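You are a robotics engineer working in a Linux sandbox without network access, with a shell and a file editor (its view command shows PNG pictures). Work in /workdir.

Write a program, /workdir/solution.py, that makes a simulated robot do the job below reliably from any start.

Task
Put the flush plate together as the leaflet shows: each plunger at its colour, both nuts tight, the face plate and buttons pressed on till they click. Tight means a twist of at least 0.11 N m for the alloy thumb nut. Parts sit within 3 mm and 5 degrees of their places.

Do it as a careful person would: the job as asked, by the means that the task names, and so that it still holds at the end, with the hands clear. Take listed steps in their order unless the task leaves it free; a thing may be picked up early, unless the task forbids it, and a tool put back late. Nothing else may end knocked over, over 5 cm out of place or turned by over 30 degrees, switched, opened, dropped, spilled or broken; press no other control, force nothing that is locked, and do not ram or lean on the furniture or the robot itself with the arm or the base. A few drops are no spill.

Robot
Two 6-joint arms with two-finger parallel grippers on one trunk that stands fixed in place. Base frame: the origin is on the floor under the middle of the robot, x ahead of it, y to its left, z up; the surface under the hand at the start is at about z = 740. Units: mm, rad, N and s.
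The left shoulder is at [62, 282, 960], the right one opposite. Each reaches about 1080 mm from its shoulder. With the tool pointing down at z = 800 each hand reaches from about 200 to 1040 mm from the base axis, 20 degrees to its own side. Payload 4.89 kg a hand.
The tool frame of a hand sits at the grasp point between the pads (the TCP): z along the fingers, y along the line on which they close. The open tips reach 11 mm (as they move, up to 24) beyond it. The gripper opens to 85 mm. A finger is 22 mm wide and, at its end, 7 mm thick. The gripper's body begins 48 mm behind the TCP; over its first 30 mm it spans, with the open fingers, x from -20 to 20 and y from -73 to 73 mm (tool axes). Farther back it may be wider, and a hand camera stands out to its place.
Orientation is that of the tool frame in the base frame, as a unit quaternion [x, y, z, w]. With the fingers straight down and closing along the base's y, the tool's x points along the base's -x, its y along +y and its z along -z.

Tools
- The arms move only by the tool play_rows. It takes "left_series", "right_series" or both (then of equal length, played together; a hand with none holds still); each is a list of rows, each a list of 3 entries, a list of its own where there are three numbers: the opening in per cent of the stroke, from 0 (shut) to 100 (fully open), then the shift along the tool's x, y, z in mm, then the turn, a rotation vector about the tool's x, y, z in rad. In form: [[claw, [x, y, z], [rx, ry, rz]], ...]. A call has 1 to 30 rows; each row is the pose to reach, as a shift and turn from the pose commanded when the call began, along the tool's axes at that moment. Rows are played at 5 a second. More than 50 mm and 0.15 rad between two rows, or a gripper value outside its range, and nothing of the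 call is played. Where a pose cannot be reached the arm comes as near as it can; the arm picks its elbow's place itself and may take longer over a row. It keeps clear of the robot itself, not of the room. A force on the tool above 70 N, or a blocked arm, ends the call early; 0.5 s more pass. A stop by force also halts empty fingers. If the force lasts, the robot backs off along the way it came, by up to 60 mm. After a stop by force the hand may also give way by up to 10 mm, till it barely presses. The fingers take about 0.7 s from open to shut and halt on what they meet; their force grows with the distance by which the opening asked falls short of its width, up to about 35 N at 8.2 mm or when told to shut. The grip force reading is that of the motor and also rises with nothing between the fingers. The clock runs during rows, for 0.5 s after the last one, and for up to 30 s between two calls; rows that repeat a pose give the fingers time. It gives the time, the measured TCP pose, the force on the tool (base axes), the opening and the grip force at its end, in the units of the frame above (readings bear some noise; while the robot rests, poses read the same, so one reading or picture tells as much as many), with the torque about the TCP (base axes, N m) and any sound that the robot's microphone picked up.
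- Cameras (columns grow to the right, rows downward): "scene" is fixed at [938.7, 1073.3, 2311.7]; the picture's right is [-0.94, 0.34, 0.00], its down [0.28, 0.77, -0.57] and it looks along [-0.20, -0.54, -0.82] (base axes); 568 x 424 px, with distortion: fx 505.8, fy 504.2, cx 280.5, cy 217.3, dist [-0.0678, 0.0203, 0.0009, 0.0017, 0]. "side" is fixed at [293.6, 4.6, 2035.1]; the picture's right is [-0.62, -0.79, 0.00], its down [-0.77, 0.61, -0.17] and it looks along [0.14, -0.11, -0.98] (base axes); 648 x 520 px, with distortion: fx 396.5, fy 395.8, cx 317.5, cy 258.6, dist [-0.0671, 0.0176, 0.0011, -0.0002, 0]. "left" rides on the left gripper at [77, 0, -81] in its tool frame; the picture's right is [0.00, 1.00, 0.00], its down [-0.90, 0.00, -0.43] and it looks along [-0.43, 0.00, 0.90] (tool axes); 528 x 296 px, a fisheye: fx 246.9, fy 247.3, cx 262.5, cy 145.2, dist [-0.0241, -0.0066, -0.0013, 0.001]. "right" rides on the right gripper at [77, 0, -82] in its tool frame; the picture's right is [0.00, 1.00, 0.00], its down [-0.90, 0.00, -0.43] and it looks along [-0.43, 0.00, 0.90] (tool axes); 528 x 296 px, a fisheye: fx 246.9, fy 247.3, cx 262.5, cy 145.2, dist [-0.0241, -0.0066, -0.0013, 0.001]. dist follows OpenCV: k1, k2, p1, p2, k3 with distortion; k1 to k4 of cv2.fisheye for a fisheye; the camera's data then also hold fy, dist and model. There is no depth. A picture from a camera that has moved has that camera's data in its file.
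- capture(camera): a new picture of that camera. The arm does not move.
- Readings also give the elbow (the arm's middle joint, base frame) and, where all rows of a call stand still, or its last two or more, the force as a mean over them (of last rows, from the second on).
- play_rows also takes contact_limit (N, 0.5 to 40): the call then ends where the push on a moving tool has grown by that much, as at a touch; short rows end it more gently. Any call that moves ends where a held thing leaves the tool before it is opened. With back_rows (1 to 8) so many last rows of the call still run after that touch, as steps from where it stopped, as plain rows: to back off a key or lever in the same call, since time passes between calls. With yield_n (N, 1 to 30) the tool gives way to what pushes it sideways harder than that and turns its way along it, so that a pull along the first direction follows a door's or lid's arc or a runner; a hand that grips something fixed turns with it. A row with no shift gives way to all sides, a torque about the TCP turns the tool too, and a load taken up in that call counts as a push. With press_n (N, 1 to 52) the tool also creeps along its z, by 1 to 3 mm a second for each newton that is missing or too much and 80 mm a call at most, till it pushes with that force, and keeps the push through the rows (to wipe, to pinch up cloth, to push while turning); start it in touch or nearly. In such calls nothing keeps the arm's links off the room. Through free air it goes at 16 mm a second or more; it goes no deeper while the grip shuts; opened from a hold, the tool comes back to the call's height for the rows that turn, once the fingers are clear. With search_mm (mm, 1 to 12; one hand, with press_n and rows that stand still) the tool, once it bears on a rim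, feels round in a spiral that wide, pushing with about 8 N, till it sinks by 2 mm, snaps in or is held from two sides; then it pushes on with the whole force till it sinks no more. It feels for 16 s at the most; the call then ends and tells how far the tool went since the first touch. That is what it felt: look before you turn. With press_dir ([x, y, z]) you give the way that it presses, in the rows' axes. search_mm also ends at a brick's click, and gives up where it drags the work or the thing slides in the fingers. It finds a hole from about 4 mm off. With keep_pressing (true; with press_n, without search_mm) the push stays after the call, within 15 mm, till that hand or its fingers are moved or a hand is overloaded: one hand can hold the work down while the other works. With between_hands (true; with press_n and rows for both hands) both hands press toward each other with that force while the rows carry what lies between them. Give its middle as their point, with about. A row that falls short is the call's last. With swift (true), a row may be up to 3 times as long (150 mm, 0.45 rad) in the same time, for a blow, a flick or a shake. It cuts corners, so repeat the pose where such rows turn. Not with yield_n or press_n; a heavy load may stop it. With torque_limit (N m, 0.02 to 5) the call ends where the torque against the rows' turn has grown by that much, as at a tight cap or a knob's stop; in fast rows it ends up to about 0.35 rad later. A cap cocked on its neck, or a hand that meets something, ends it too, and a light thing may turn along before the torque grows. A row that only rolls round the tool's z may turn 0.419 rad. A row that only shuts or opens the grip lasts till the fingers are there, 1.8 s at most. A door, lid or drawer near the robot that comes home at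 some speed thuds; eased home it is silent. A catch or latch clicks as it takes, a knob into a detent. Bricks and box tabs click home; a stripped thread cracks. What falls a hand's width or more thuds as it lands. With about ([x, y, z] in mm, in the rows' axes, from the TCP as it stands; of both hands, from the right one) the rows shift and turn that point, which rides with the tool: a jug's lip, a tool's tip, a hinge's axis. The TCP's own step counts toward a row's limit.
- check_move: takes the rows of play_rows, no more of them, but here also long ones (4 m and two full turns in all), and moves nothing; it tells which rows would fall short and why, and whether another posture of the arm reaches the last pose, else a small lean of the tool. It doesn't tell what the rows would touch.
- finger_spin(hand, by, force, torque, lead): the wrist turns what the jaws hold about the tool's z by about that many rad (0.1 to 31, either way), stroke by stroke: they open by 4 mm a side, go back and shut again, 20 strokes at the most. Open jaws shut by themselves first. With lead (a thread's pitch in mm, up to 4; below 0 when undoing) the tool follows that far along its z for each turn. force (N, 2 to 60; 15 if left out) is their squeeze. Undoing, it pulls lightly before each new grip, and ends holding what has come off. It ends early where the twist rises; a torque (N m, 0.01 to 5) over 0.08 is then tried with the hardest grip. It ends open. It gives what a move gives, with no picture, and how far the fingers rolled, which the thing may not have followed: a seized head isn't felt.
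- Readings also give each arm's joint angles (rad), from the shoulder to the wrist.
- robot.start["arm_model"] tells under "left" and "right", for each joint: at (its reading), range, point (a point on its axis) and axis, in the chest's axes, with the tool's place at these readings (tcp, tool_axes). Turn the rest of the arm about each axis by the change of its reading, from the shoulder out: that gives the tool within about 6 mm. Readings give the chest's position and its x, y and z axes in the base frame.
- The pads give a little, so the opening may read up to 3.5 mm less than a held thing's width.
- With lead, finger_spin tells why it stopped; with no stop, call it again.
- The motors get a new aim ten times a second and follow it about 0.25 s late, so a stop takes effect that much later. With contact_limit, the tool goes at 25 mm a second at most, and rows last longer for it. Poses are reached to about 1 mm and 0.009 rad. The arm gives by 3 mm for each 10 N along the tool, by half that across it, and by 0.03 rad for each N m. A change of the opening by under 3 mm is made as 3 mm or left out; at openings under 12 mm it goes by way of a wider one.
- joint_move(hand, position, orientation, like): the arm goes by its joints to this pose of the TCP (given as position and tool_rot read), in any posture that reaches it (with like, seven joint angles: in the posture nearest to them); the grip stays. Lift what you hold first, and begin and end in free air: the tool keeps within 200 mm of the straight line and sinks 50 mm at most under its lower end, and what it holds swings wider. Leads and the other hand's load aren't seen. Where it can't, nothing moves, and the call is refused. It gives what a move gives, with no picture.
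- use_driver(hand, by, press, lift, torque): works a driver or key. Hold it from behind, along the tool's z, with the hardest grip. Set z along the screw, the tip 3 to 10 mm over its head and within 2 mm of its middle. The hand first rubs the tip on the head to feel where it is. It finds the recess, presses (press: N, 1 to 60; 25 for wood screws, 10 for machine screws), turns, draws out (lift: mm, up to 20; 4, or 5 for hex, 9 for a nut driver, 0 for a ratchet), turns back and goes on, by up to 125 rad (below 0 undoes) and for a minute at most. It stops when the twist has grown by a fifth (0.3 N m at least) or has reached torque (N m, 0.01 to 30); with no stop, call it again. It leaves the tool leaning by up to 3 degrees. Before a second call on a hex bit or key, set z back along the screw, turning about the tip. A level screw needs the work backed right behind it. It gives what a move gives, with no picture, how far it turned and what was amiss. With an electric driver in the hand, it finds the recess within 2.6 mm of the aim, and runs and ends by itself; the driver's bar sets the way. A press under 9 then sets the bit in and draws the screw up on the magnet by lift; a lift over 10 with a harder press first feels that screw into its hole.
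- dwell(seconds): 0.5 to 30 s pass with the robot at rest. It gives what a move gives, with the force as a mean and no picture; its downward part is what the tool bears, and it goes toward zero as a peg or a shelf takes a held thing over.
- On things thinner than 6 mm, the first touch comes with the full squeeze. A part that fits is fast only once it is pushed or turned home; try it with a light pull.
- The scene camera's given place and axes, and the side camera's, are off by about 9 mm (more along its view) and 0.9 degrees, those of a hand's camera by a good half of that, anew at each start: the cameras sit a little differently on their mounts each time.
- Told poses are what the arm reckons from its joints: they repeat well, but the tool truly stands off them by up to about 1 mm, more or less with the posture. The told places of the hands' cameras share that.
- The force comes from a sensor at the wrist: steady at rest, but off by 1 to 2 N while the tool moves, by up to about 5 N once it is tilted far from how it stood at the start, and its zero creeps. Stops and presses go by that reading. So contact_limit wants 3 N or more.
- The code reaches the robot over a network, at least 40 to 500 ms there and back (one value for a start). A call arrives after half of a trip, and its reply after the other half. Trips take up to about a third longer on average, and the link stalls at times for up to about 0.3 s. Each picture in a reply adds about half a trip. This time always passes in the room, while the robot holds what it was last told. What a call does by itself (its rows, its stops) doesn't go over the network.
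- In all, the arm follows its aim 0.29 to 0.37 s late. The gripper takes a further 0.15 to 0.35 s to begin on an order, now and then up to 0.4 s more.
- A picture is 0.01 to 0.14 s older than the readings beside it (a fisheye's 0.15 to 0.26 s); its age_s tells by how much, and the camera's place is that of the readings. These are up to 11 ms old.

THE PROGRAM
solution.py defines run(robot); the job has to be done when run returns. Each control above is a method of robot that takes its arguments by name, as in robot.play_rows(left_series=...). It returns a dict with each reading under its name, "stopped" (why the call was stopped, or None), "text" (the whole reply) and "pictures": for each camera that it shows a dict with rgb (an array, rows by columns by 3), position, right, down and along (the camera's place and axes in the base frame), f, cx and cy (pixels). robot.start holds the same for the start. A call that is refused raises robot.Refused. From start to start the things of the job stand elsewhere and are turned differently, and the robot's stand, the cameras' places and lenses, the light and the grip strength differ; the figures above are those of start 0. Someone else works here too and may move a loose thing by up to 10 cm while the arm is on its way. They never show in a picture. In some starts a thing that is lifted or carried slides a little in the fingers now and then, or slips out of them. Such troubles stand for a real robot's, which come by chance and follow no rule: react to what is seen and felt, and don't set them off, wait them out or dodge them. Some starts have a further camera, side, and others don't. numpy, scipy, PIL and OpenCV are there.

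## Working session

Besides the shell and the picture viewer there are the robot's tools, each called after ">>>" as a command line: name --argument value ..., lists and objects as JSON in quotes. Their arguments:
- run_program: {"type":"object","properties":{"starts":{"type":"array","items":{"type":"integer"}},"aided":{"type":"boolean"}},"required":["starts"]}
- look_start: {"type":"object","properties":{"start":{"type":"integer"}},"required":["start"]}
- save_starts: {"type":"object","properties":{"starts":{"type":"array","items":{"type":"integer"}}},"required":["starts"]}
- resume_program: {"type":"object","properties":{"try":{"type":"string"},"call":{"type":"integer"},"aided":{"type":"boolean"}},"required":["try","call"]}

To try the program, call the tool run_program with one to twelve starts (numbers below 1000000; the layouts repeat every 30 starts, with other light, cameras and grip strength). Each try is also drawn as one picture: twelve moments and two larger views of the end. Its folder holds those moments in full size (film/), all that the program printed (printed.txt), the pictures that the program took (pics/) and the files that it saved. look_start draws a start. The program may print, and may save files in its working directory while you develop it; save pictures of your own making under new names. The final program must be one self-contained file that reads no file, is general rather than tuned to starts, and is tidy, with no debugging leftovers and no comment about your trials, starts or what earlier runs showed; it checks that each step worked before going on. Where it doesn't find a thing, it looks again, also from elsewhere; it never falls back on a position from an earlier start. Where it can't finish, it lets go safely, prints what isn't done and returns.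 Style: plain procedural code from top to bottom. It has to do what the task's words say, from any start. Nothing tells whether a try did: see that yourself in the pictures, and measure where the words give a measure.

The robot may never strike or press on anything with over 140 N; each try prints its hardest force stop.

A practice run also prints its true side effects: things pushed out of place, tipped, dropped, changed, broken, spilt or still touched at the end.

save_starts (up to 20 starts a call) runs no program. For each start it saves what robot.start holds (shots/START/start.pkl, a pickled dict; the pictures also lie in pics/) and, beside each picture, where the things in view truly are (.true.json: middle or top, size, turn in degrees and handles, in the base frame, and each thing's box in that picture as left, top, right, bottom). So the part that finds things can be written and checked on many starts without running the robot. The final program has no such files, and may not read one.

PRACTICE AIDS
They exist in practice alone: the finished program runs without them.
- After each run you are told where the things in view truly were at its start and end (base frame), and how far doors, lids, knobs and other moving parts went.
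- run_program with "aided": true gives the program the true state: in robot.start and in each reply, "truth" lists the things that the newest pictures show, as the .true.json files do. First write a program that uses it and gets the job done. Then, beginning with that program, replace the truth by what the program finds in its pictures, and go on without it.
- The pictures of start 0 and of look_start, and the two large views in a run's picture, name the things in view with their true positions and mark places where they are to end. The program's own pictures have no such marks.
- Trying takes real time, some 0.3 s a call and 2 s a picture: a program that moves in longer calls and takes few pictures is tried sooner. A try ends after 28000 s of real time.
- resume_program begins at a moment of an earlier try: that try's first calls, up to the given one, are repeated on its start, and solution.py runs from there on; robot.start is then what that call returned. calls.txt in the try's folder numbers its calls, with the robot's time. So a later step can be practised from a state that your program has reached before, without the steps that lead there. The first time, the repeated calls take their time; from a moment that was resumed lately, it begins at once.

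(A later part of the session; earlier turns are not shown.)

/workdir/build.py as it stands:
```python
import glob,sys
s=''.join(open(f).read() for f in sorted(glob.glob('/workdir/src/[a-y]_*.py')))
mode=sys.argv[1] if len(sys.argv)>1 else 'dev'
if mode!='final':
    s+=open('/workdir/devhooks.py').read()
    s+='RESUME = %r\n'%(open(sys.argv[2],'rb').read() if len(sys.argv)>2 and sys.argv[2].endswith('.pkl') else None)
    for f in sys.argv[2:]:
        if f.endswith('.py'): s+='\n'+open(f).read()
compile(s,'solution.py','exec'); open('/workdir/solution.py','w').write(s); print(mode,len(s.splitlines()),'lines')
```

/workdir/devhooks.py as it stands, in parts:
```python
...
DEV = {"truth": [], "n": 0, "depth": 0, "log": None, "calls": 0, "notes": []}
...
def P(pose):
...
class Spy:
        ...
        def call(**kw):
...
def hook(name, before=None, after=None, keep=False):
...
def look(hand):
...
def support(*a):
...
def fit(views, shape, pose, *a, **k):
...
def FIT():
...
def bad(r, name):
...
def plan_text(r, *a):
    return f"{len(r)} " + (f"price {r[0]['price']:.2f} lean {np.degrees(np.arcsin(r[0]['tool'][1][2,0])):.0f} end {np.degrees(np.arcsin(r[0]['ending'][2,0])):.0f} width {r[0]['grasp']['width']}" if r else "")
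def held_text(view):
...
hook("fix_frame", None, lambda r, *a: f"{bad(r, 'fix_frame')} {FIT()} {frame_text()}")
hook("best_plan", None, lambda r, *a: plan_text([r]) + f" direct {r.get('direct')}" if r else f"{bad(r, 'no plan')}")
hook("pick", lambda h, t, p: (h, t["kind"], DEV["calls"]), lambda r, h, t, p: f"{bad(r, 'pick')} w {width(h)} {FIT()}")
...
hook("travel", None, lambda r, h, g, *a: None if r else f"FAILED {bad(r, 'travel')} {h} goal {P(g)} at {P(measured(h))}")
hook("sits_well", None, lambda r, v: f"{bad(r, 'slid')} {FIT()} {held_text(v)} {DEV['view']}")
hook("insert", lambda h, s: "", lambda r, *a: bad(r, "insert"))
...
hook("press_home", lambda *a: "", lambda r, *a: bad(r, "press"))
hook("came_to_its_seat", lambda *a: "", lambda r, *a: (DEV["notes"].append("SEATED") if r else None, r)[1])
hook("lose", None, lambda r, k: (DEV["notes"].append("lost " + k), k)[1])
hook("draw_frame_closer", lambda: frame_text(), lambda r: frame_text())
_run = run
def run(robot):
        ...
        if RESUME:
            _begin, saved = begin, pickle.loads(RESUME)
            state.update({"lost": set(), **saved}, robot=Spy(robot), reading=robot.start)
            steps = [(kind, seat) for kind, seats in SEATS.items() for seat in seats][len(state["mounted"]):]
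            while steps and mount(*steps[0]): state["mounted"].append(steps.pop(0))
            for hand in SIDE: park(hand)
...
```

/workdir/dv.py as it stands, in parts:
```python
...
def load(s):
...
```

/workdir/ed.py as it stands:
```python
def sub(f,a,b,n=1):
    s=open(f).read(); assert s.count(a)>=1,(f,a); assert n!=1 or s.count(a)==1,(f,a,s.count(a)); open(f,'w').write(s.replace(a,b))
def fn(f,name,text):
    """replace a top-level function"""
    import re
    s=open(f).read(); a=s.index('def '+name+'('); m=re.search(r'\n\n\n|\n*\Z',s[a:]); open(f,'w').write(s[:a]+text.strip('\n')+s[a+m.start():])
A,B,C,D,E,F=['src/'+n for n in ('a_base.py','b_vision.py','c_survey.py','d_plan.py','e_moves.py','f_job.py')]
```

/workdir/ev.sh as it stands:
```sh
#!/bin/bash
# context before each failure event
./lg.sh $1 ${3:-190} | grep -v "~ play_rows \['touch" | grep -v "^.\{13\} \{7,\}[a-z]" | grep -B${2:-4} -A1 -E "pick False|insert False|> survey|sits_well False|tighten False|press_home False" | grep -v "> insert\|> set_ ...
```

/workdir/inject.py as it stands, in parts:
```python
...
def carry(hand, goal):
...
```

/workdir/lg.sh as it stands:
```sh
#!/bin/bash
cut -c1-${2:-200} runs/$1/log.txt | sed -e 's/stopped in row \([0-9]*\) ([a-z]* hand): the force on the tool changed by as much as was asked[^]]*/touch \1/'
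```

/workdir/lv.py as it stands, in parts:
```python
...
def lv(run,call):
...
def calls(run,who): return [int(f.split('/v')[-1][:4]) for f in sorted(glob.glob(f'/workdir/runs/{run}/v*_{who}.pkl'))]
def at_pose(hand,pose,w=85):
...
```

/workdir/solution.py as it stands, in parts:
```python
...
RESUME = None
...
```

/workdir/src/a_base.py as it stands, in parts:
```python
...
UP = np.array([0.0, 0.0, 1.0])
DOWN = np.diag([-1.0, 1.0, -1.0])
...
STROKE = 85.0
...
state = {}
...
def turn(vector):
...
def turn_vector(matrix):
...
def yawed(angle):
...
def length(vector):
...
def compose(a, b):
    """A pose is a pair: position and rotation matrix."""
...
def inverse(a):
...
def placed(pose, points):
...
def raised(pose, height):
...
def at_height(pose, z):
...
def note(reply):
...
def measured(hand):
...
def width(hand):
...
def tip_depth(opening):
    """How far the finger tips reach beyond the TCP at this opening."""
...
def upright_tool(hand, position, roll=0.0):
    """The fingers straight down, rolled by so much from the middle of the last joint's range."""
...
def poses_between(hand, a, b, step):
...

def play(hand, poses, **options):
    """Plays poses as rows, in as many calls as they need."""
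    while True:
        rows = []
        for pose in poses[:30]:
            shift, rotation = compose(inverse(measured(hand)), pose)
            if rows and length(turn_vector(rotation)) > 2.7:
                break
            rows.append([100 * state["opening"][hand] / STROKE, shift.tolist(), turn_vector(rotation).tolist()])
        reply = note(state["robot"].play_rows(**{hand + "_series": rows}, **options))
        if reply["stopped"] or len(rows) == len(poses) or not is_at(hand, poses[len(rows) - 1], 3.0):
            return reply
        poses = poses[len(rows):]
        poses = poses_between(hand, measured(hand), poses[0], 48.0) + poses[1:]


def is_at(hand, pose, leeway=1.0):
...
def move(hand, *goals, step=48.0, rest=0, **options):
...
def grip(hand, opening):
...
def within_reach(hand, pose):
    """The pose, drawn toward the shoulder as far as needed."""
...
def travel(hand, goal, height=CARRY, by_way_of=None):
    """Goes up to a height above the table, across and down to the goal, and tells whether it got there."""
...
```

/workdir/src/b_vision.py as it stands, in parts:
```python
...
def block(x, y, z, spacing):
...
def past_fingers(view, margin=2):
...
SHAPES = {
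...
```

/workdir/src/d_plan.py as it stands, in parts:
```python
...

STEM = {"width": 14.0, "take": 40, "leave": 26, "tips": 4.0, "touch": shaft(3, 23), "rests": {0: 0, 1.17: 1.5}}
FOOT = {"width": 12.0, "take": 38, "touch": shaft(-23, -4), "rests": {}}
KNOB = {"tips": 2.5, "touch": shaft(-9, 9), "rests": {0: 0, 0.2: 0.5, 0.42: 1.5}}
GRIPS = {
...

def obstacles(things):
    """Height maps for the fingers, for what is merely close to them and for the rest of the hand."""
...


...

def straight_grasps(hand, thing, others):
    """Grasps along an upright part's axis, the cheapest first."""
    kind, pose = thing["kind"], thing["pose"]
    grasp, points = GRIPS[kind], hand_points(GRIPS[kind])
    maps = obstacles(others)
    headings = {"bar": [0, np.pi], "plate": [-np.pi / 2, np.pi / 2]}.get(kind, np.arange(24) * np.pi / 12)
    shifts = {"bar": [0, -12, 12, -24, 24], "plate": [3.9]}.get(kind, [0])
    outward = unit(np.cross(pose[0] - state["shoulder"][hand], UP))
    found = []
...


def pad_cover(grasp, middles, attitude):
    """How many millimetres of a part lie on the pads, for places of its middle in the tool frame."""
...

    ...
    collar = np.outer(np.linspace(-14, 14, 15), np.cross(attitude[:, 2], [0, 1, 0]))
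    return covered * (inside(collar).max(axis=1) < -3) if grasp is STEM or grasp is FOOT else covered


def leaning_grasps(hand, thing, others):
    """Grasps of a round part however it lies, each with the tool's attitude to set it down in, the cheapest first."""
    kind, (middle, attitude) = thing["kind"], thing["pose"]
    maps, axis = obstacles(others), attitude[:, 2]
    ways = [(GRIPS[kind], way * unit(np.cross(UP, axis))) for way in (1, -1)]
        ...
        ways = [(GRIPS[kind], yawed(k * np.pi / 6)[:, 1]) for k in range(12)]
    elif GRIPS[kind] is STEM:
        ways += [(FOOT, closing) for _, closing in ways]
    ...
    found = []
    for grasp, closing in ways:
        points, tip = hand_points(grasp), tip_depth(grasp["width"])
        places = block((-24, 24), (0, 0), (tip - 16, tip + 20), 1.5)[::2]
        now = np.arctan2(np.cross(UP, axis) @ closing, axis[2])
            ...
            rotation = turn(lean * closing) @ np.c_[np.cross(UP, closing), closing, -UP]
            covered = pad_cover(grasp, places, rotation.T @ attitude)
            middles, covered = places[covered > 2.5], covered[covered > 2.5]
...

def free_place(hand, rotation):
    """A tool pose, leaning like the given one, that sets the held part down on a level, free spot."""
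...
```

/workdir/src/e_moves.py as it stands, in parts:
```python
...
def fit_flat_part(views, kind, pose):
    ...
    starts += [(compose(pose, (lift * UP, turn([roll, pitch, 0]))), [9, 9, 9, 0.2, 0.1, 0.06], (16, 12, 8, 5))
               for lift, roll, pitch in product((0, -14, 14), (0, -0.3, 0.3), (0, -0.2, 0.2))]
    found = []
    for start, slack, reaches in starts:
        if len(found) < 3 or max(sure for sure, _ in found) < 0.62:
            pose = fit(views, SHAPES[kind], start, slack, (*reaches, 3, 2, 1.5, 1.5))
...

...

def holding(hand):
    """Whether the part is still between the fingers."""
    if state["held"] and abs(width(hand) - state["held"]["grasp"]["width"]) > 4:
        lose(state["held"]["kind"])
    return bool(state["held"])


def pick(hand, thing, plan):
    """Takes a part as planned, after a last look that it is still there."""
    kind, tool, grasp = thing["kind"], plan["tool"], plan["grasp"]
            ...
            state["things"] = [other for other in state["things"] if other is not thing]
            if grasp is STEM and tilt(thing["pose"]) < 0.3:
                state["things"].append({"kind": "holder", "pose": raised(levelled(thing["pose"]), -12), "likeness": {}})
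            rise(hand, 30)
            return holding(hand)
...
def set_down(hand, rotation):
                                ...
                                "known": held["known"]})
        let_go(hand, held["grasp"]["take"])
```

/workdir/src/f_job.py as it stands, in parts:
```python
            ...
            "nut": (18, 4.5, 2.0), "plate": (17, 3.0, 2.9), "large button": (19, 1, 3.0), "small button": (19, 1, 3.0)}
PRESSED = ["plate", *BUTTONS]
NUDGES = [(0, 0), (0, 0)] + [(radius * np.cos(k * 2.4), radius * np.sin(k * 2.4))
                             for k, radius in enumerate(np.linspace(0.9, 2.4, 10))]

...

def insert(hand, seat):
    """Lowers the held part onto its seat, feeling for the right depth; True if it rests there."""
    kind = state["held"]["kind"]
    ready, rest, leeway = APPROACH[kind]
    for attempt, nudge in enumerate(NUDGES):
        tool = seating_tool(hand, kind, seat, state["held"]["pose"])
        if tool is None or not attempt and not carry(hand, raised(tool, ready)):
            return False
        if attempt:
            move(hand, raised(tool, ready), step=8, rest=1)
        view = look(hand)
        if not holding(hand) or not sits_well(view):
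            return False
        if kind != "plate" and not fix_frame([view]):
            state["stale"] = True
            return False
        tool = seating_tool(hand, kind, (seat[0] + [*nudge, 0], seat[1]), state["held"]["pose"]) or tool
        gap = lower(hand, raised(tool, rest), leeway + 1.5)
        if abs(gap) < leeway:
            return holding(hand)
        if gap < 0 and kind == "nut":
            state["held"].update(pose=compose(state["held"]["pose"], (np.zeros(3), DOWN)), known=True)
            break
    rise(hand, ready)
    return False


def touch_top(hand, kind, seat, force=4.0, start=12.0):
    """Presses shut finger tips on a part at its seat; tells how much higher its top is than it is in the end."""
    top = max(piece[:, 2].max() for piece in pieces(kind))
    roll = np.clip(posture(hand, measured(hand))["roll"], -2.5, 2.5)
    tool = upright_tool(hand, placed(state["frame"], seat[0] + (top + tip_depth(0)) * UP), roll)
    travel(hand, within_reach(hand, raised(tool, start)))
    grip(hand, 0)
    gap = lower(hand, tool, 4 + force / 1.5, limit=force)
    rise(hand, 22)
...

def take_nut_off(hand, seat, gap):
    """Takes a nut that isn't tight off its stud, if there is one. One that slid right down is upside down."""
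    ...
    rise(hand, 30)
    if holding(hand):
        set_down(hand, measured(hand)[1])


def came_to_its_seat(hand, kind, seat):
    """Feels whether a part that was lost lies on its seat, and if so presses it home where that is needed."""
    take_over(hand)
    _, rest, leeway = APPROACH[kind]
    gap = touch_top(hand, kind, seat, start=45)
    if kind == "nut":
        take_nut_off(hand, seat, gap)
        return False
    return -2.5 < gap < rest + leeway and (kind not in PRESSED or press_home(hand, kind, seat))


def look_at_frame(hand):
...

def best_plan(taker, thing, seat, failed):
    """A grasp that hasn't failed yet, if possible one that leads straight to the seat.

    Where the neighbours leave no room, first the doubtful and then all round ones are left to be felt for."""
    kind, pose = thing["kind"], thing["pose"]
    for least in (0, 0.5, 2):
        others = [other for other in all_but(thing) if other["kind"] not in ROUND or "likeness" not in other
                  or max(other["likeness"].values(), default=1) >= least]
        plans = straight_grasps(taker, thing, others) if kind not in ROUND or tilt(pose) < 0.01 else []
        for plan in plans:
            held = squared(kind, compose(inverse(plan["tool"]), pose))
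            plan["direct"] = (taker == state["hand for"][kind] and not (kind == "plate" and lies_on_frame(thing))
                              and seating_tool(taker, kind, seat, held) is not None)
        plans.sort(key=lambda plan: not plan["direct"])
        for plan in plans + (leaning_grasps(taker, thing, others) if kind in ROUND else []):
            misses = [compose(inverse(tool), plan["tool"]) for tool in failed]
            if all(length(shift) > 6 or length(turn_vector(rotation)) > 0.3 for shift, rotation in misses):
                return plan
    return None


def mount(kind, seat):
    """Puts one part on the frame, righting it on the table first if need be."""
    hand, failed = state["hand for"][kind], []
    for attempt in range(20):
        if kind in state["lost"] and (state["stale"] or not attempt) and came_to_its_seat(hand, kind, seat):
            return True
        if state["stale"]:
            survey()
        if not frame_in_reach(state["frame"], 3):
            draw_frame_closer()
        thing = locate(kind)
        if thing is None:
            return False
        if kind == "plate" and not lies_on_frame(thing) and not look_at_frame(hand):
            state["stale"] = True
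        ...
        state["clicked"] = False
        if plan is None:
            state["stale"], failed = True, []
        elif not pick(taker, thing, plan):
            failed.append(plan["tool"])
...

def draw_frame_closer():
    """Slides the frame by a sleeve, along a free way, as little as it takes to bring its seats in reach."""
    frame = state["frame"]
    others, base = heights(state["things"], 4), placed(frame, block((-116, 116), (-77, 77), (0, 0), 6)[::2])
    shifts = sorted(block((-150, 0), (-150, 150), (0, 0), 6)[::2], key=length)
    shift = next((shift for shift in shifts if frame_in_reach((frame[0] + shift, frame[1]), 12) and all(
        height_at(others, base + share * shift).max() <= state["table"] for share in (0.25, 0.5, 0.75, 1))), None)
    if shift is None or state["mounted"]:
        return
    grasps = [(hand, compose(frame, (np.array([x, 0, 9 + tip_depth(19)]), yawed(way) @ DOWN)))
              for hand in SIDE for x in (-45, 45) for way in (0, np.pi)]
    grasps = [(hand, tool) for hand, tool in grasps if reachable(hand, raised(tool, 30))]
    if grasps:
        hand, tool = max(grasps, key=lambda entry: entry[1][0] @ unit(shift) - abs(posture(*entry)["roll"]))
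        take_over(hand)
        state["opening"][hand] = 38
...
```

```bash
cd /workdir && cp -r src /tmp/src_015 && cat > /tmp/e1.py <<'E'
from ed import *
fn(A,'play','''
def play(hand, poses, **options):
    """Plays poses as rows, in as many calls as they need."""
    while True:
        poses, rows = poses_between(hand, measured(hand), poses[0], 48.1) + poses[1:], []
        for pose in poses[:30]:
            shift, rotation = compose(inverse(measured(hand)), pose)
            if rows and length(turn_vector(rotation)) > 2.7:
                break
            rows.append([100 * state["opening"][hand] / STROKE, shift.tolist(), turn_vector(rotation).tolist()])
        reply = note(state["robot"].play_rows(**{hand + "_series": rows}, **options))
        if reply["stopped"] or len(rows) == len(poses) or not is_at(hand, poses[len(rows) - 1], 3.0):
            return reply
        poses = poses[len(rows):]
''')
# ---- planner
sub(D,'''STEM = {"width": 14.0, "take": 40, "leave": 26, "tips": 4.0, "touch": shaft(3, 23), "rests": {0: 0, 1.17: 1.5}}
FOOT = {"width": 12.0, "take": 38, "touch": shaft(-23, -4), "rests": {}}
''','''STEM = {"width": 14.0, "take": 40, "leave": 26, "tips": 4.0, "touch": shaft(3, 23), "rests": {0: 0, 1.17: 1.5}}
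FOOT = {"width": 12.0, "take": 38, "leave": 24, "touch": shaft(-23, -4), "rests": {}}
''')
fn(D,'obstacles','''
def obstacles(things, tight):
    """Height maps for the fingers, for what is merely close to them and for the rest of the hand."""
    return [heights(things, margin) for margin in (1, 6, 3 if tight else 12)]


def narrowed(grasp, tight):
    return {**grasp, "take": grasp["width"] + 7} if tight else grasp
''')
sub(D,'''def straight_grasps(hand, thing, others):''','''def straight_grasps(hand, thing, others, tight):''')
sub(D,'''    grasp, points = GRIPS[kind], hand_points(GRIPS[kind])
    maps = obstacles(others)
''','''    grasp = narrowed(GRIPS[kind], tight)
    points, maps = hand_points(grasp), obstacles(others, tight)
''')
sub(D,'''    shifts = {"bar": [0, -12, 12, -24, 24], "plate": [3.9]}.get(kind, [0])
''','''    shifts = {"bar": 6 * np.arange(-14, 15) if tight else 12 * np.arange(-2, 3), "plate": [3.9]}.get(kind, [0])
''')
sub(D,'''def pad_cover(grasp, middles, attitude):''','''def pad_cover(kind, grasp, middles, attitude):''')
sub(D,'''if grasp is STEM or grasp is FOOT else covered''','''if "plunger" in kind else covered''')
sub(D,'''def leaning_grasps(hand, thing, others):''','''def leaning_grasps(hand, thing, others, tight):''')
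sub(D,'''maps, axis = obstacles(others), attitude[:, 2]''','''maps, axis = obstacles(others, tight), attitude[:, 2]''')
sub(D,'''    elif GRIPS[kind] is STEM:''','''    elif "plunger" in kind:''')
sub(D,'''    for grasp, closing in ways:
        points, tip''','''    for grasp, closing in ways:
        grasp = narrowed(grasp, tight)
        points, tip''')
sub(D,'''pad_cover(grasp, places,''','''pad_cover(kind, grasp, places,''')
sub(D,'''def free_place(hand, rotation):''','''def overlap(height_map, cloud, shifts):
    """The share of a cloud of points that lies within or under things, after each of the shifts."""
    return np.mean(cloud[:, 2] + 2.5 < height_at(height_map, cloud + shifts[:, None]), axis=1)


def way_out(thing):
    """The least shift that gets a part out from under what is mounted, if a small one does."""
    shifts = np.array(sorted(block((-6, 6), (-6, 6), (0, 0), 1.01)[::2], key=length))
    cloud = np.concatenate(clouds(thing["kind"], thing["pose"]))
    near = heights(mounted(), 2) - 3
    return shifts[np.argmax(overlap(near, cloud, shifts) == 0)]


def fingertip_poses(hand, point, shift, others):
    """Tool poses that set the shut finger tips on a point and have room to drag it by a shift, the best first."""
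    points, maps = hand_points({"width": 0, "take": 0}), obstacles(others, True)
    found = []
    for roll, lean, along in product(np.linspace(-2.8, 2.8, 23), (0, -0.3, 0.3), (0, -7, 7)):
        rotation = upright_tool(hand, point, roll)[1] @ turn([0, lean, 0])
        tool = point - rotation @ [along - 10 * np.sign(lean), 0, tip_depth(0)], rotation
        gap, crowding = hand_room(maps, points, tool[0] + np.outer(np.linspace(0, 1, 6), shift), rotation)
        if not (lean and along) and gap.min() > -0.5 and arm_fits(hand, tool, maps[2]):
            found.append((3 * abs(lean) + abs(along) / 14 + 5 * crowding.max() + 0.05 * abs(roll), tool))
    return [tool for _, tool in sorted(found, key=lambda entry: entry[0])]


def drag_plan(hand, thing):
    """For a part with no room round it: where to press on it, and the shift that gives it the most room."""
    others = [other for other in all_but(thing) if max(other.get("likeness", {}).values(), default=1) >= 0.5]
    cloud = np.concatenate(clouds(thing["kind"], thing["pose"]))
    middle = cloud[np.linalg.norm((cloud - thing["pose"][0])[:, :2], axis=1) < 30]
    top = middle[middle[:, 2] > middle[:, 2].max() - 1].mean(axis=0)
    shifts = np.array([yawed(k * np.pi / 8)[:, 0] * far for k in range(16) for far in (10, 20, 30, 45)])
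    solid = heights(others)
    blocked = np.max([overlap(solid, cloud, share * shifts) for share in np.linspace(0.2, 1, 5)], axis=0)
    blocked = np.maximum(blocked - overlap(solid, cloud, np.zeros((1, 3))), 0)
    crowded = sum(overlap(heights(others, margin), cloud, shifts) for margin in (6, 14, 24))
    for shift in shifts[np.argsort(crowded + 30 * blocked + np.linalg.norm(shifts, axis=1) / 500)][:12]:
        for tool in fingertip_poses(hand, top, shift, others):
            return tool, shift
    return None


def free_place(hand, rotation):''')
# ---- moves
fn(E,'holding','''
def holding(hand):
    """Whether the part is still between the fingers."""
    held = state["held"]
    if held and abs(width(hand) - held["grasp"]["width"]) > 4:
        lose(held["kind"])
        grip(hand, held["grasp"]["leave"])
    return bool(state["held"])
''')
sub(E,'''            if grasp is STEM and tilt(thing["pose"]) < 0.3:
                state["things"].append({"kind": "holder", "pose": raised(levelled(thing["pose"]), -12), "likeness": {}})
''','''            if "plunger" in kind and tilt(thing["pose"]) < 0.3:
                state["things"].append({"kind": "holder", "pose": raised(levelled(thing["pose"]), -12), "likeness": {}})
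            aside = way_out(thing)
            if aside.any():
                move(hand, (measured(hand)[0] + aside, measured(hand)[1]), step=3.0)
''')
sub(E,'''        let_go(hand, held["grasp"]["take"])''','''        let_go(hand, held["grasp"]["width"] + 16)


def drag(hand, tool, shift, force):
    """Presses the shut finger tips on something and draws it along; tells how far they went."""
    take_over(hand)
    state["opening"][hand] = 0.0
    if not travel(hand, within_reach(hand, raised(tool, 15))):
        return np.zeros(3)
    if abs(lower(hand, tool, 6)) < 4:
        move(hand, (measured(hand)[0] + shift, measured(hand)[1]), step=5.0, press_n=force)
    went = (measured(hand)[0] - tool[0]) * [1, 1, 0]
    rise(hand, 40)
    return went''')
sub(E,'''               for lift, roll, pitch in product((0, -14, 14), (0, -0.3, 0.3), (0, -0.2, 0.2))]
''','''               for lift, roll, pitch in product((0, -14, 14), (0, -0.3, 0.3), (0, -0.2, 0.2))]
    starts += [(compose(pose, (np.array([0, aside, lift]), turn([roll, 0, 0]))), [9, 9, 9, 0.2, 0.1, 0.06], (12, 8, 5))
               for roll, aside, lift in product((-0.7, 0.7, -1.2, 1.2), (0, -8, 8), (0, 10)) if kind == "bar"]
''')
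# ---- job
sub(F,'''NUDGES = [(0, 0), (0, 0)] + [(radius * np.cos(k * 2.4), radius * np.sin(k * 2.4))
                             for k, radius in enumerate(np.linspace(0.9, 2.4, 10))]''','''NUDGES = [(0, 0)] * 3 + [(radius * np.cos(k * 2.4), radius * np.sin(k * 2.4))
                         for k, radius in enumerate(np.linspace(0.9, 2.4, 10))]''')
fn(F,'sits_well','''
def seen_in_hand(view):
    """How the held part sits in the fingers by a picture, or None if it has slid too far to be made out."""
    kind, views = state["held"]["kind"], [past_fingers(view)]
    slack, reaches, least = (([1.5, 0.2, 0.7, 0, 0.03, 0], (4, 3, 2, 1.5), 0.25) if kind in ROUND else
                             ([2, 2, 1, 0.02, 0.02, 0.01], (8, 5, 3, 2, 1.5, 1.5), 0.4))
    seen = fit(views, SHAPES[kind], compose(view["tool"], state["held"]["pose"]), slack, reaches)
    return compose(inverse(view["tool"]), seen) if support(views, SHAPES[kind], seen) > least else None
''')
fn(F,'insert','''
def insert(hand, seat):
    """Lowers the held part onto its seat, feeling for the right depth; True if it rests there.

    The pads centre a round part better than a picture shows it, unless it has slid or won't go in."""
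    held = state["held"]
    kind, (ready, rest, leeway) = held["kind"], APPROACH[held["kind"]]
    tool = seating_tool(hand, kind, seat, held["pose"])
    if tool is None or not carry(hand, raised(tool, ready)):
        return False
    for attempt, nudge in enumerate(NUDGES):
        view = look(hand)
        seen = seen_in_hand(view) if holding(hand) else None
        if seen is None:
            return False
        if kind not in ROUND or length(seen[0] - held["pose"][0]) > 2.2:
            held["pose"] = seen
        if kind != "plate" and not fix_frame([view]):
            state["stale"] = True
            return False
        tool = seating_tool(hand, kind, (seat[0] + [*nudge, 0], seat[1]), seen if attempt > 1 else held["pose"]) or tool
        gap = lower(hand, raised(tool, rest), leeway + 1.5)
        if abs(gap) < leeway:
            return holding(hand)
        move(hand, raised(tool, ready), step=8, rest=1)
        if gap < 0 and kind == "nut":
            held.update(pose=compose(held["pose"], (np.zeros(3), DOWN)), known=True)
            break
    return False
''')
sub(F,'''    travel(hand, within_reach(hand, raised(tool, start)))
    grip(hand, 0)
''','''    if not travel(hand, within_reach(hand, raised(tool, start))):
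        return np.inf
    grip(hand, 0)
''')
fn(F,'tighten','''
def spin(hand, angle, lead):
    text = note(state["robot"].finger_spin(hand=hand, by=angle, force=20, torque=0.16, lead=lead))["text"]
    state["opening"][hand], state["held"] = width(hand), None
    return text


def tighten(hand, seat):
    """Spins a nut down till the twist has risen, and feels that it is all the way down."""
    for _ in range(6):
        text = spin(hand, 31, 0.8)
        if "stopped:" in text:
            break
        position, rotation = measured(hand)
        move(hand, (np.array([*placed(state["frame"], seat[0])[:2], position[2]]), rotation))
    rise(hand, 25)
    return "torque asked for" in text and abs(touch_top(hand, "nut", seat)) < 2.2
''')
fn(F,'take_nut_off','''
def finish_nut(hand, seat, gap):
    """Tightens a nut that is on its stud already. One that spins freely on the bar is upside down and is taken off."""
    grasp = GRIPS["nut"]
    middle = placed(state["frame"], seat[0] + max(gap, 0) * UP)
    tool = middle + (grasp["tips"] + tip_depth(grasp["width"])) * UP, measured(hand)[1]
    grip(hand, grasp["take"])
    if lower(hand, tool, 0) < 3:
        grip(hand, 0)
    if abs(width(hand) - grasp["width"]) > 3:
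        let_go(hand, grasp["take"])
        return False
    if gap > 2 or "torque asked for" in spin(hand, 20, 0.1):
        return tighten(hand, seat)
    grip(hand, 0)
    state.update(stale=False, held={"kind": "nut", "hand": hand, "grasp": grasp, "taken at": tool, "known": True,
                                    "pose": squared("nut", compose(inverse(tool), (middle, DOWN)))})
    rise(hand, 30)
    put_away()
    return False
''')
fn(F,'came_to_its_seat','''
def came_to_its_seat(hand, kind, seat):
    """Feels whether a part that was lost lies on its seat, and if so makes it fast where that is needed."""
    take_over(hand)
    _, rest, leeway = APPROACH[kind]
    for along in (-70, 70) if kind == "bar" else (0,):
        gap = touch_top(hand, kind, (seat[0] + [along, 0, 0], seat[1]), start=45)
        if not -2.5 < gap < rest + leeway:
            return False
    return finish_nut(hand, seat, gap) if kind == "nut" else kind not in PRESSED or press_home(hand, kind, seat)
''')
fn(F,'best_plan','''
def best_plan(taker, thing, seat, failed):
    """A grasp that hasn't failed yet, if possible one that leads straight to the seat.

    Where the neighbours leave no room, the fingers open less, and doubtful neighbours are left to be felt for."""
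    kind, pose = thing["kind"], thing["pose"]
    for tight, least in ((False, 0), (True, 0), (False, 0.5), (True, 0.5)):
        others = neighbours(thing, least)
        plans = straight_grasps(taker, thing, others, tight) if kind not in ROUND or tilt(pose) < 0.01 else []
        for plan in plans:
            held = squared(kind, compose(inverse(plan["tool"]), pose))
            plan["direct"] = (taker == state["hand for"][kind] and not (kind == "plate" and lies_on_frame(thing))
                              and abs(held[0][0]) < 31 and seating_tool(taker, kind, seat, held) is not None)
        plans.sort(key=lambda plan: not plan["direct"])
        for plan in plans + (leaning_grasps(taker, thing, others, tight) if kind in ROUND else []):
            misses = [compose(inverse(tool), plan["tool"]) for tool in failed]
            if all(length(shift) > 6 or length(turn_vector(rotation)) > 0.3 for shift, rotation in misses):
                return plan
    return None


def make_room(hand, thing):
    """Drags a part that can't be grasped away from what is in the way; False if there is no way to."""
    plan = drag_plan(hand, thing)
    if plan:
        thing["pose"] = thing["pose"][0] + drag(hand, *plan, 5), thing["pose"][1]
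    return bool(plan)


def put_away():
    """Sets down the part that a hand still holds."""
    held = state["held"]
    if held and holding(held["hand"]):
        set_down(held["hand"], measured(held["hand"])[1])
''')
sub(D,'''    others = [other for other in all_but(thing) if max(other.get("likeness", {}).values(), default=1) >= 0.5]
    cloud =''','''    others = neighbours(thing, 0.5)
    cloud =''')
sub(D,'''def obstacles(things, tight):''','''def neighbours(thing, least):
    """All other things, save the round ones that were seen less surely than so."""
    return [other for other in all_but(thing)
            if other["kind"] not in ROUND or max(other.get("likeness", {}).values(), default=1) >= least]


def obstacles(things, tight):''')
sub(F,'''        if plan is None:
            state["stale"], failed = True, []
''','''        if plan is None:
            state["stale"], failed = not make_room(taker, thing), []
''')
sub(F,'''            if holding(hand):
                set_down(hand, measured(hand)[1])
        elif fasten''','''            put_away()
        elif fasten''')
fn(F,'draw_frame_closer','''
def draw_frame_closer():
    """Drags the frame by its middle, along a free way, as little as it takes to bring its seats in reach."""
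    frame = state["frame"]
    others, base = heights(state["things"], 4), placed(frame, block((-116, 116), (-77, 77), (0, 0), 6)[::2])
    shifts = sorted(block((-150, 0), (-150, 150), (0, 0), 6)[::2], key=length)
    shift = next((shift for shift in shifts if frame_in_reach((frame[0] + shift, frame[1]), 14) and all(
        height_at(others, base + share * shift).max() <= state["table"] for share in (0.25, 0.5, 0.75, 1))), None)
    middle = at_height(frame, float(height_at(heights(all_but()), frame[0])))[0]
    for hand in hands_for(middle) if shift is not None else []:
        for tool in fingertip_poses(hand, middle, np.zeros(3), all_but()):
            state["frame"] = frame[0] + drag(hand, tool, shift, 12), frame[1]
            state["stale"] = not look_at_frame(hand)
            return
''')
sub('devhooks.py','''hook("sits_well", None, lambda r, v: f"{bad(r, 'slid')} {FIT()} {held_text(v)} {DEV['view']}")''','''hook("seen_in_hand", None, lambda r, v: f"{bad(r is not None, 'slid')} {FIT()} {held_text(v)} {DEV['view']}")
hook("drag", lambda h, t, s, f: (DEV["notes"].append("drag"), h, P(t), s)[1:], lambda r, *a: r)
hook("way_out", None, lambda r, t: r if r.any() else None)
hook("finish_nut", lambda h, s, g: g, lambda r, *a: r)''')
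sub('devhooks.py','''width {r[0]['grasp']['width']}"''','''width {r[0]['grasp']['width']} take {r[0]['grasp']['take']}"''')
E
python3 /tmp/e1.py && sed -i 's/sits_well/seen_in_hand/' ev.sh st.py && cat > t20.py <<'E'
from lv import *
for s,c,kind in ((153,424,'nut'),(155,194,'bar'),(160,274,'green plunger'),(162,313,'bar'),(170,250,'bar'),(175,529,'nut'),(176,292,'bar')):
    r=f'015_start{s}'
    cs=[k for k in calls(r,'close_views') if k<=c][-3:]
    V=[lv(r,k) for k in cs]; v,T=V[-1]
    import re
    l=[l for l in open(f'runs/{r}/log.txt') if f' c{c} ' in l and 'inspect' in l][0]
    p=np.array([float(x) for x in re.search(r'\[(.*?)\]',l).group(1).split()])
    thing=min(state['things'],key=lambda t:length(t['pose'][0]-p)+1000*(kind not in t['likeness']))
    close_views=lambda *a:[x[0] for x in V]
    import dv; dv.close_views=close_views
    inspect(thing,kind)
    hand=hand_at(thing); at_pose(hand,v['tool'])
    t=time.time(); plan=best_plan(hand,thing,SEATS[kind][0],[]); t1=time.time()
    print(s,kind,placed(inverse(state['frame']),thing['pose'][0]),'plan',plan and (round(plan['price'],2),plan['grasp']['take'],plan.get('direct'),round(tilt((0,-plan['tool'][1])),2),compose(inverse(plan['tool']),thing['pose'])[0]),f'{t1-t:.1f}s','way out',way_out(thing))
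    d=drag_plan(hand,thing); print('    drag',d and (placed(inverse(state['frame']),d[0][0]),round(tilt((0,-d[0][1])),2),state['frame'][1].T@d[1]),f'{time.time()-t1:.1f}s')
E
python3 t20.py
```

```text
153 nut [-42.07  61.7   10.28] plan (np.float64(1.62), 26.6, None, 0.0, array([ 6.55,  0.  , 22.42])) 0.6s way out [0. 0. 0.]
    drag (array([-42.07,  61.7 ,  39.58]), 0.0, array([-0.67, -9.98,  0.  ])) 0.3s
155 bar [-24.89 -98.35   3.9 ] plan None 0.3s way out [0. 0. 0.]
    drag (array([-24.89, -98.35,  31.7 ]), 0.0, array([-10.48, -28.11,   0.  ])) 0.3s
160 green plunger [ 73.8  -44.02  18.57] plan (np.float64(4.07), 19.0, None, 0.0, array([-19.64,  -0.  ,  13.84])) 0.7s way out [0. 0. 0.]
    drag (array([ 92.51, -36.71,  57.25]), 0.0, array([-45.  ,   0.59,   0.  ])) 0.5s
162 bar [ -1.5 -37.7   7.7] plan (np.float64(0.29), 39.0, True, 0.0, array([ 0.  ,  0.  , 20.94])) 0.4s way out [0. 0. 0.]
    drag (array([ -1.5, -37.7,  35.5]), 0.0, array([9.13, 4.08, 0.  ])) 0.6s
170 bar [-30.28 -45.77  15.35] plan None 0.5s way out [0. 0. 0.]
    drag (array([-49.73, -44.09,  44.37]), 0.0, array([-29.47,   5.63,   0.  ])) 0.5s
175 nut [ 96.94 -34.8    8.54] plan None 7.5s way out [0. 0. 0.]
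    drag (array([ 96.95, -37.32,  39.73]), 0.3, array([-44.56,  -6.29,   0.  ])) 0.3s
176 bar [-2.71 41.51  9.23] plan None 0.3s way out [0. 0. 0.]
    drag (array([-2.71, 41.51, 37.03]), 0.0, array([ 9.81, -1.93,  0.  ])) 0.3s
```

```bash
cd /workdir && cat > /tmp/e2.py <<'E'
from ed import *
fn(D,'drag_plan','''
def drag_plan(hand, thing):
    """For a part with no room round it: where to press on it, and a shift after which it can be grasped."""
    kind, pose, others = thing["kind"], thing["pose"], neighbours(thing, 0.5)
    cloud = np.concatenate(clouds(kind, pose))
    middle = cloud[np.linalg.norm((cloud - pose[0])[:, :2], axis=1) < 30]
    top = middle[middle[:, 2] > middle[:, 2].max() - 1].mean(axis=0)
    shifts = np.array([yawed(k * np.pi / 8)[:, 0] * far for k in range(16) for far in (7, 13, 20, 30, 45)])
    solid = heights(others)
    blocked = np.max([overlap(solid, cloud, share * shifts) for share in np.linspace(0.2, 1, 5)], axis=0)
    blocked = np.maximum(blocked - overlap(solid, cloud, np.zeros((1, 3))), 0)
    crowded = sum(overlap(heights(others, margin), cloud, shifts) for margin in (6, 14, 24))
    found = []
    for k in np.argsort(crowded + 30 * blocked + np.linalg.norm(shifts, axis=1) / 500)[:12 if kind in ROUND else 50]:
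        for tool in fingertip_poses(hand, top, shifts[k], others)[:1]:
            moved = {"kind": kind, "pose": (pose[0] + 0.8 * shifts[k], pose[1])}
            if (leaning_grasps if kind in ROUND else straight_grasps)(hand, moved, others, True):
                return tool, shifts[k]
            found.append((tool, shifts[k]))
    return found[0] if found else None
''')
E
python3 /tmp/e2.py && python3 t20.py
```

```text
153 nut [-42.07  61.7   10.28] plan (np.float64(1.62), 26.6, None, 0.0, array([ 6.55,  0.  , 22.42])) 0.6s way out [0. 0. 0.]
    drag (array([-42.07,  61.7 ,  39.58]), 0.0, array([ 8.55, -9.79,  0.  ])) 0.5s
155 bar [-24.89 -98.35   3.9 ] plan None 0.3s way out [0. 0. 0.]
    drag (array([-24.89, -98.35,  31.7 ]), 0.0, array([-10.48, -28.11,   0.  ])) 0.7s
160 green plunger [ 73.8  -44.02  18.57] plan (np.float64(4.07), 19.0, None, 0.0, array([-19.64,  -0.  ,  13.84])) 0.7s way out [0. 0. 0.]
    drag (array([ 92.51, -36.71,  57.25]), 0.0, array([-45.  ,   0.59,   0.  ])) 0.7s
162 bar [ -1.5 -37.7   7.7] plan (np.float64(0.29), 39.0, True, 0.0, array([ 0.  ,  0.  , 20.94])) 0.3s way out [0. 0. 0.]
    drag (array([ -1.5, -37.7,  35.5]), 0.0, array([7. , 0.2, 0. ])) 0.5s
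170 bar [-30.28 -45.77  15.35] plan None 0.3s way out [0. 0. 0.]
    drag (array([-49.73, -44.09,  44.37]), 0.0, array([-3.93,  5.79,  0.  ])) 0.4s
175 nut [ 96.94 -34.8    8.54] plan None 7.0s way out [0. 0. 0.]
    drag (array([ 96.95, -37.32,  39.73]), 0.3, array([-44.56,  -6.29,   0.  ])) 1.8s
176 bar [-2.71 41.51  9.23] plan None 0.3s way out [0. 0. 0.]
    drag (array([-2.71, 41.51, 37.03]), 0.0, array([ 5.83, -3.88,  0.  ])) 0.7s
```

```bash
cd /workdir && cat > mkres.py <<'E'
"""python3 mkres.py N_MOUNTS run:call[:lost kind] ...  -> res.py holding states keyed by clock"""
import sys,glob,pickle,re
R={}
for a in sys.argv[2:]:
    run,call,*lost=a.split(':'); call=int(call)
    f=[f for f in sorted(glob.glob(f'runs/{run}/state*.pkl')) if int(f[-8:-4])<=call][-1]
    st=pickle.load(open(f,'rb'))
    if lost: st['lost']={lost[0]}; st['stale']=True
    clock=[float(l.split()[1]) for l in open(f'runs/{run}/calls.txt') if l.split()[0]==str(call)][0]
    R[clock]=pickle.dumps(st); print(a,f,clock,len(st['mounted']))
open('res.py','w').write(f'RESUMES = {R!r}\nRESUME = True\nMOUNTS = {sys.argv[1]}\n')
E
python3 - <<'E'
from ed import *
sub('devhooks.py','''            _begin, saved = begin, pickle.loads(RESUME)
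''','''            saved = pickle.loads(RESUMES[min(RESUMES, key=lambda c: abs(c - robot.start["clock"]))])
''')
sub('devhooks.py','''[len(state["mounted"]):]
''','''[len(state["mounted"]):][:MOUNTS]
''')
E
for s in 176 155 175 160 168 170; do ./lg.sh 015_start$s 100 | grep "< insert False" | tail -1 | sed "s/^/$s /"; done; ./lg.sh 015_start168 100 | grep "< insert False"; head -3 runs/015_start168/calls.txt
```

```text
176   525.3 c265   < insert False 
155   380.3 c167   < insert False 
175  1063.3 c496   < insert False 
160   521.9 c247   < insert False 
168   538.2 c246   < insert False 
170   421.6 c223   < insert False 
  148.4 c74    < insert False 
  276.6 c129   < insert False 
  433.4 c207   < insert False 
  538.2 c246   < insert False 
1 2.6 s play_rows
2 4.8 s play_rows
3 5.0 s capture
```

```bash
cd /workdir && python3 mkres.py 1 015_start176:265:bar 015_start155:167:bar "015_start175:496:nut" "015_start160:247:green plunger" 015_start168:207:nut 015_start170:223:bar && sed -i 's/for attempt in range(20)/for attempt in range(ATTEMPTS)/' src/f_job.py && sed -i 's/^PRESSED = /ATTEMPTS = 20\nPRESSED = /' src/f_job.py && echo "ATTEMPTS = 8" >> res.py && python3 build.py dev res.py
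```

```text
015_start176:265:bar runs/015_start176/state0235.pkl 525.3 4
015_start155:167:bar runs/015_start155/state0134.pkl 380.7 4
015_start175:496:nut runs/015_start175/state0466.pkl 1063.3 6
015_start160:247:green plunger runs/015_start160/state0232.pkl 522.2 3
015_start168:207:nut runs/015_start168/state0192.pkl 433.8 5
015_start170:223:bar runs/015_start170/state0189.pkl 421.6 4
dev 1717 lines
```

>>> resume_program --try "015_start176" --call 265 --aided true

```text
start 176: the program ran to its end; ended at 718 s after 102 calls; force stops 0; side effects: none; picture: runs/016_start176/film.png
truly, at the start (base frame, mm): mounting frame middle [708.0, 127.0, 767.0], turned 79.0 degrees; retaining bar middle [887.0, 503.0, 753.0], turned 2.0 degrees; return spring middle [533.0, 400.0, 753.0], turned -81.0 degrees; blue plunger middle [755.0, 552.0, 772.0], turned 86.0 degrees; return spring middle [645.0, 292.0, 753.0], turned 175.0 degrees; green plunger middle [709.0, 395.0, 772.0], turned -70.0 degrees; face plate middle [861.0, -295.0, 754.0], turned 154.0 degrees; alloy thumb nut middle [624.0, 526.0, 754.0], turned -1.0 degrees; large flush button middle [646.0, -159.0, 759.0], turned 79.0 degrees; alloy thumb nut middle [568.0, 346.0, 745.0], turned 10.0 degrees; small flush button middle [671.0, -326.0, 758.0], turned 120.0 degrees; flush plate parts board middle [768.0, 453.0, 755.0], turned -90.0 degrees; flush plate fittings board middle [762.0, -198.0, 744.0], turned -98.0 degrees
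truly, at the end (base frame, mm): mounting frame middle [708.0, 127.0, 767.0], turned 78.0 degrees; retaining bar middle [669.0, 133.0, 748.0], turned -101.0 degrees; return spring middle [699.0, 82.0, 757.0], turned 162.0 degrees; blue plunger middle [699.0, 83.0, 773.0], turned -127.0 degrees; return spring middle [717.0, 171.0, 757.0], turned -26.0 degrees; green plunger middle [718.0, 171.0, 773.0], turned -1.0 degrees; face plate middle [862.0, -295.0, 754.0], turned 154.0 degrees; alloy thumb nut middle [624.0, 526.0, 754.0], turned -1.0 degrees; large flush button middle [646.0, -159.0, 759.0], turned 79.0 degrees; alloy thumb nut middle [568.0, 346.0, 745.0], turned 10.0 degrees; small flush button middle [671.0, -326.0, 758.0], turned 120.0 degrees; flush plate parts board middle [768.0, 453.0, 755.0], turned -90.0 degrees
clock 717.6 calls 102 pictures 32 mounted 4 ['survey', 'no plan', 'drag', 'no plan', 'drag', 'no plan', 'drag', 'no plan', 'drag', 'no plan', 'drag', 'no plan', 'drag', 'no plan', 'drag', 'no plan', 'drag']
```

```bash
cd /workdir && ./lg.sh 016_start176 260 | grep -v "^.\{13\} \{7,\}[a-z]" | head -40
```

```text
  525.3 c0   > mount ('bar', array([ 0.,  0., 39.]))
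  525.3 c0     > came_to_its_seat 
  533.2 c2       < lower gap -7.2 off [0.03, 0.82] turn [-0.16, 0.02, -0.02] F [-0.1, 0.5, 0.8] w 0.0 
  534.4 c3     < came_to_its_seat False 
  534.4 c3     > survey None
  559.5 c20      < fix_frame True support 0.63 shift [1.06, -1.95, 0.0] turn [0.0, 0.0, -0.26] [709.9 127.9 740. ] tilt 0.0 yaw 78.6 [est-true [1.9 0.9 0. ] tilt 0 yaw 79] 
  559.5 c20      < take_stock leaflet [948. -68. 348.] cpu 17
  587.1 c27    < inspect bar [668.7 133.3 749.1] tilt 0.0 yaw 79.0 {'bar': 0.79} [est-true [-0.3  0.3  1.1] tilt 180 yaw -101] 
  587.1 c27    < best_plan None 
  587.1 c27    > drag ('left', '[668.7 133.3 776.9] tilt 180.0 yaw 166.2', array([4.9, 4.9, 0. ]))
  591.1 c29      ~ play_rows ['touch 11] {'contact_limit': 4.0}
  594.1 c29      < lower gap -0.7 off [0.69, -0.14] turn [0.11, -0.01, -0.13] F [0.2, 0.4, 1.6] w 0.0 
  596.9 c31    < drag [ 4.8  4.8 -0. ] 
  603.7 c37    < inspect bar [669.  133.4 749. ] tilt 0.0 yaw 79.0 {'bar': 0.78} [est-true [-0.   0.4  1. ] tilt 180 yaw -101] 
  603.7 c37    < best_plan None 
  603.7 c37    > drag ('left', '[669.  133.4 776.8] tilt 180.0 yaw 166.2', array([4.9, 4.9, 0. ]))
  608.8 c39      ~ play_rows ['touch 11] {'contact_limit': 4.0}
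  611.6 c39      < lower gap -0.6 off [-0.49, -0.5] turn [-0.23, 0.03, 0.23] F [0.2, 0.7, 1.6] w 0.0 
  614.5 c41    < drag [ 4.5  3.8 -0. ] 
  621.4 c47    < inspect bar [668.9 133.3 748.9] tilt 0.0 yaw 78.9 {'bar': 0.79} [est-true [-0.1  0.3  0.9] tilt 180 yaw -101] 
  621.4 c47    < best_plan None 
  621.4 c47    > drag ('left', '[668.9 133.3 776.7] tilt 180.0 yaw 166.2', array([4.9, 4.9, 0. ]))
  625.6 c49      ~ play_rows ['touch 11] {'contact_limit': 4.0}
  628.4 c49      < lower gap -0.7 off [0.55, 0.35] turn [-0.09, 0.24, -0.01] F [-0.1, 0.1, 1.3] w 0.0 
  631.2 c51    < drag [ 4.6  4.6 -0. ] 
  638.0 c57    < inspect bar [668.8 133.3 748.8] tilt 0.0 yaw 78.9 {'bar': 0.79} [est-true [-0.2  0.3  0.8] tilt 180 yaw -101] 
  638.0 c57    < best_plan None 
  638.0 c57    > drag ('left', '[668.8 133.3 776.6] tilt 180.0 yaw 166.2', array([4.9, 4.9, 0. ]))
  641.8 c59      ~ play_rows ['touch 11] {'contact_limit': 4.0}
  644.6 c59      < lower gap -0.5 off [0.12, 0.61] turn [0.34, -0.04, 0.45] F [-0.2, 0.4, 1.4] w 0.0 
  647.5 c61    < drag [ 5.2  3.8 -0. ] 
  654.3 c67    < inspect bar [668.9 133.3 748.9] tilt 0.0 yaw 79.0 {'bar': 0.77} [est-true [-0.1  0.3  0.9] tilt 180 yaw -101] 
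  654.3 c67    < best_plan None 
  654.3 c67    > drag ('left', '[668.9 133.3 776.7] tilt 180.0 yaw 166.2', array([4.9, 4.9, 0. ]))
  658.5 c69      ~ play_rows ['touch 11] {'contact_limit': 4.0}
  661.4 c69      < lower gap -0.5 off [0.05, 0.27] turn [-0.01, -0.11, -0.24] F [0.7, 0.4, 1.4] w 0.0 
  664.2 c71    < drag [ 4.7  4.2 -0. ] 
  671.0 c77    < inspect bar [668.9 133.5 748.8] tilt 0.0 yaw 79.0 {'bar': 0.79} [est-true [-0.1  0.5  0.8] tilt 180 yaw -101] 
  671.0 c77    < best_plan None 
  671.0 c77    > drag ('left', '[668.9 133.5 776.6] tilt 180.0 yaw 166.2', array([4.9, 4.9, 0. ]))
```

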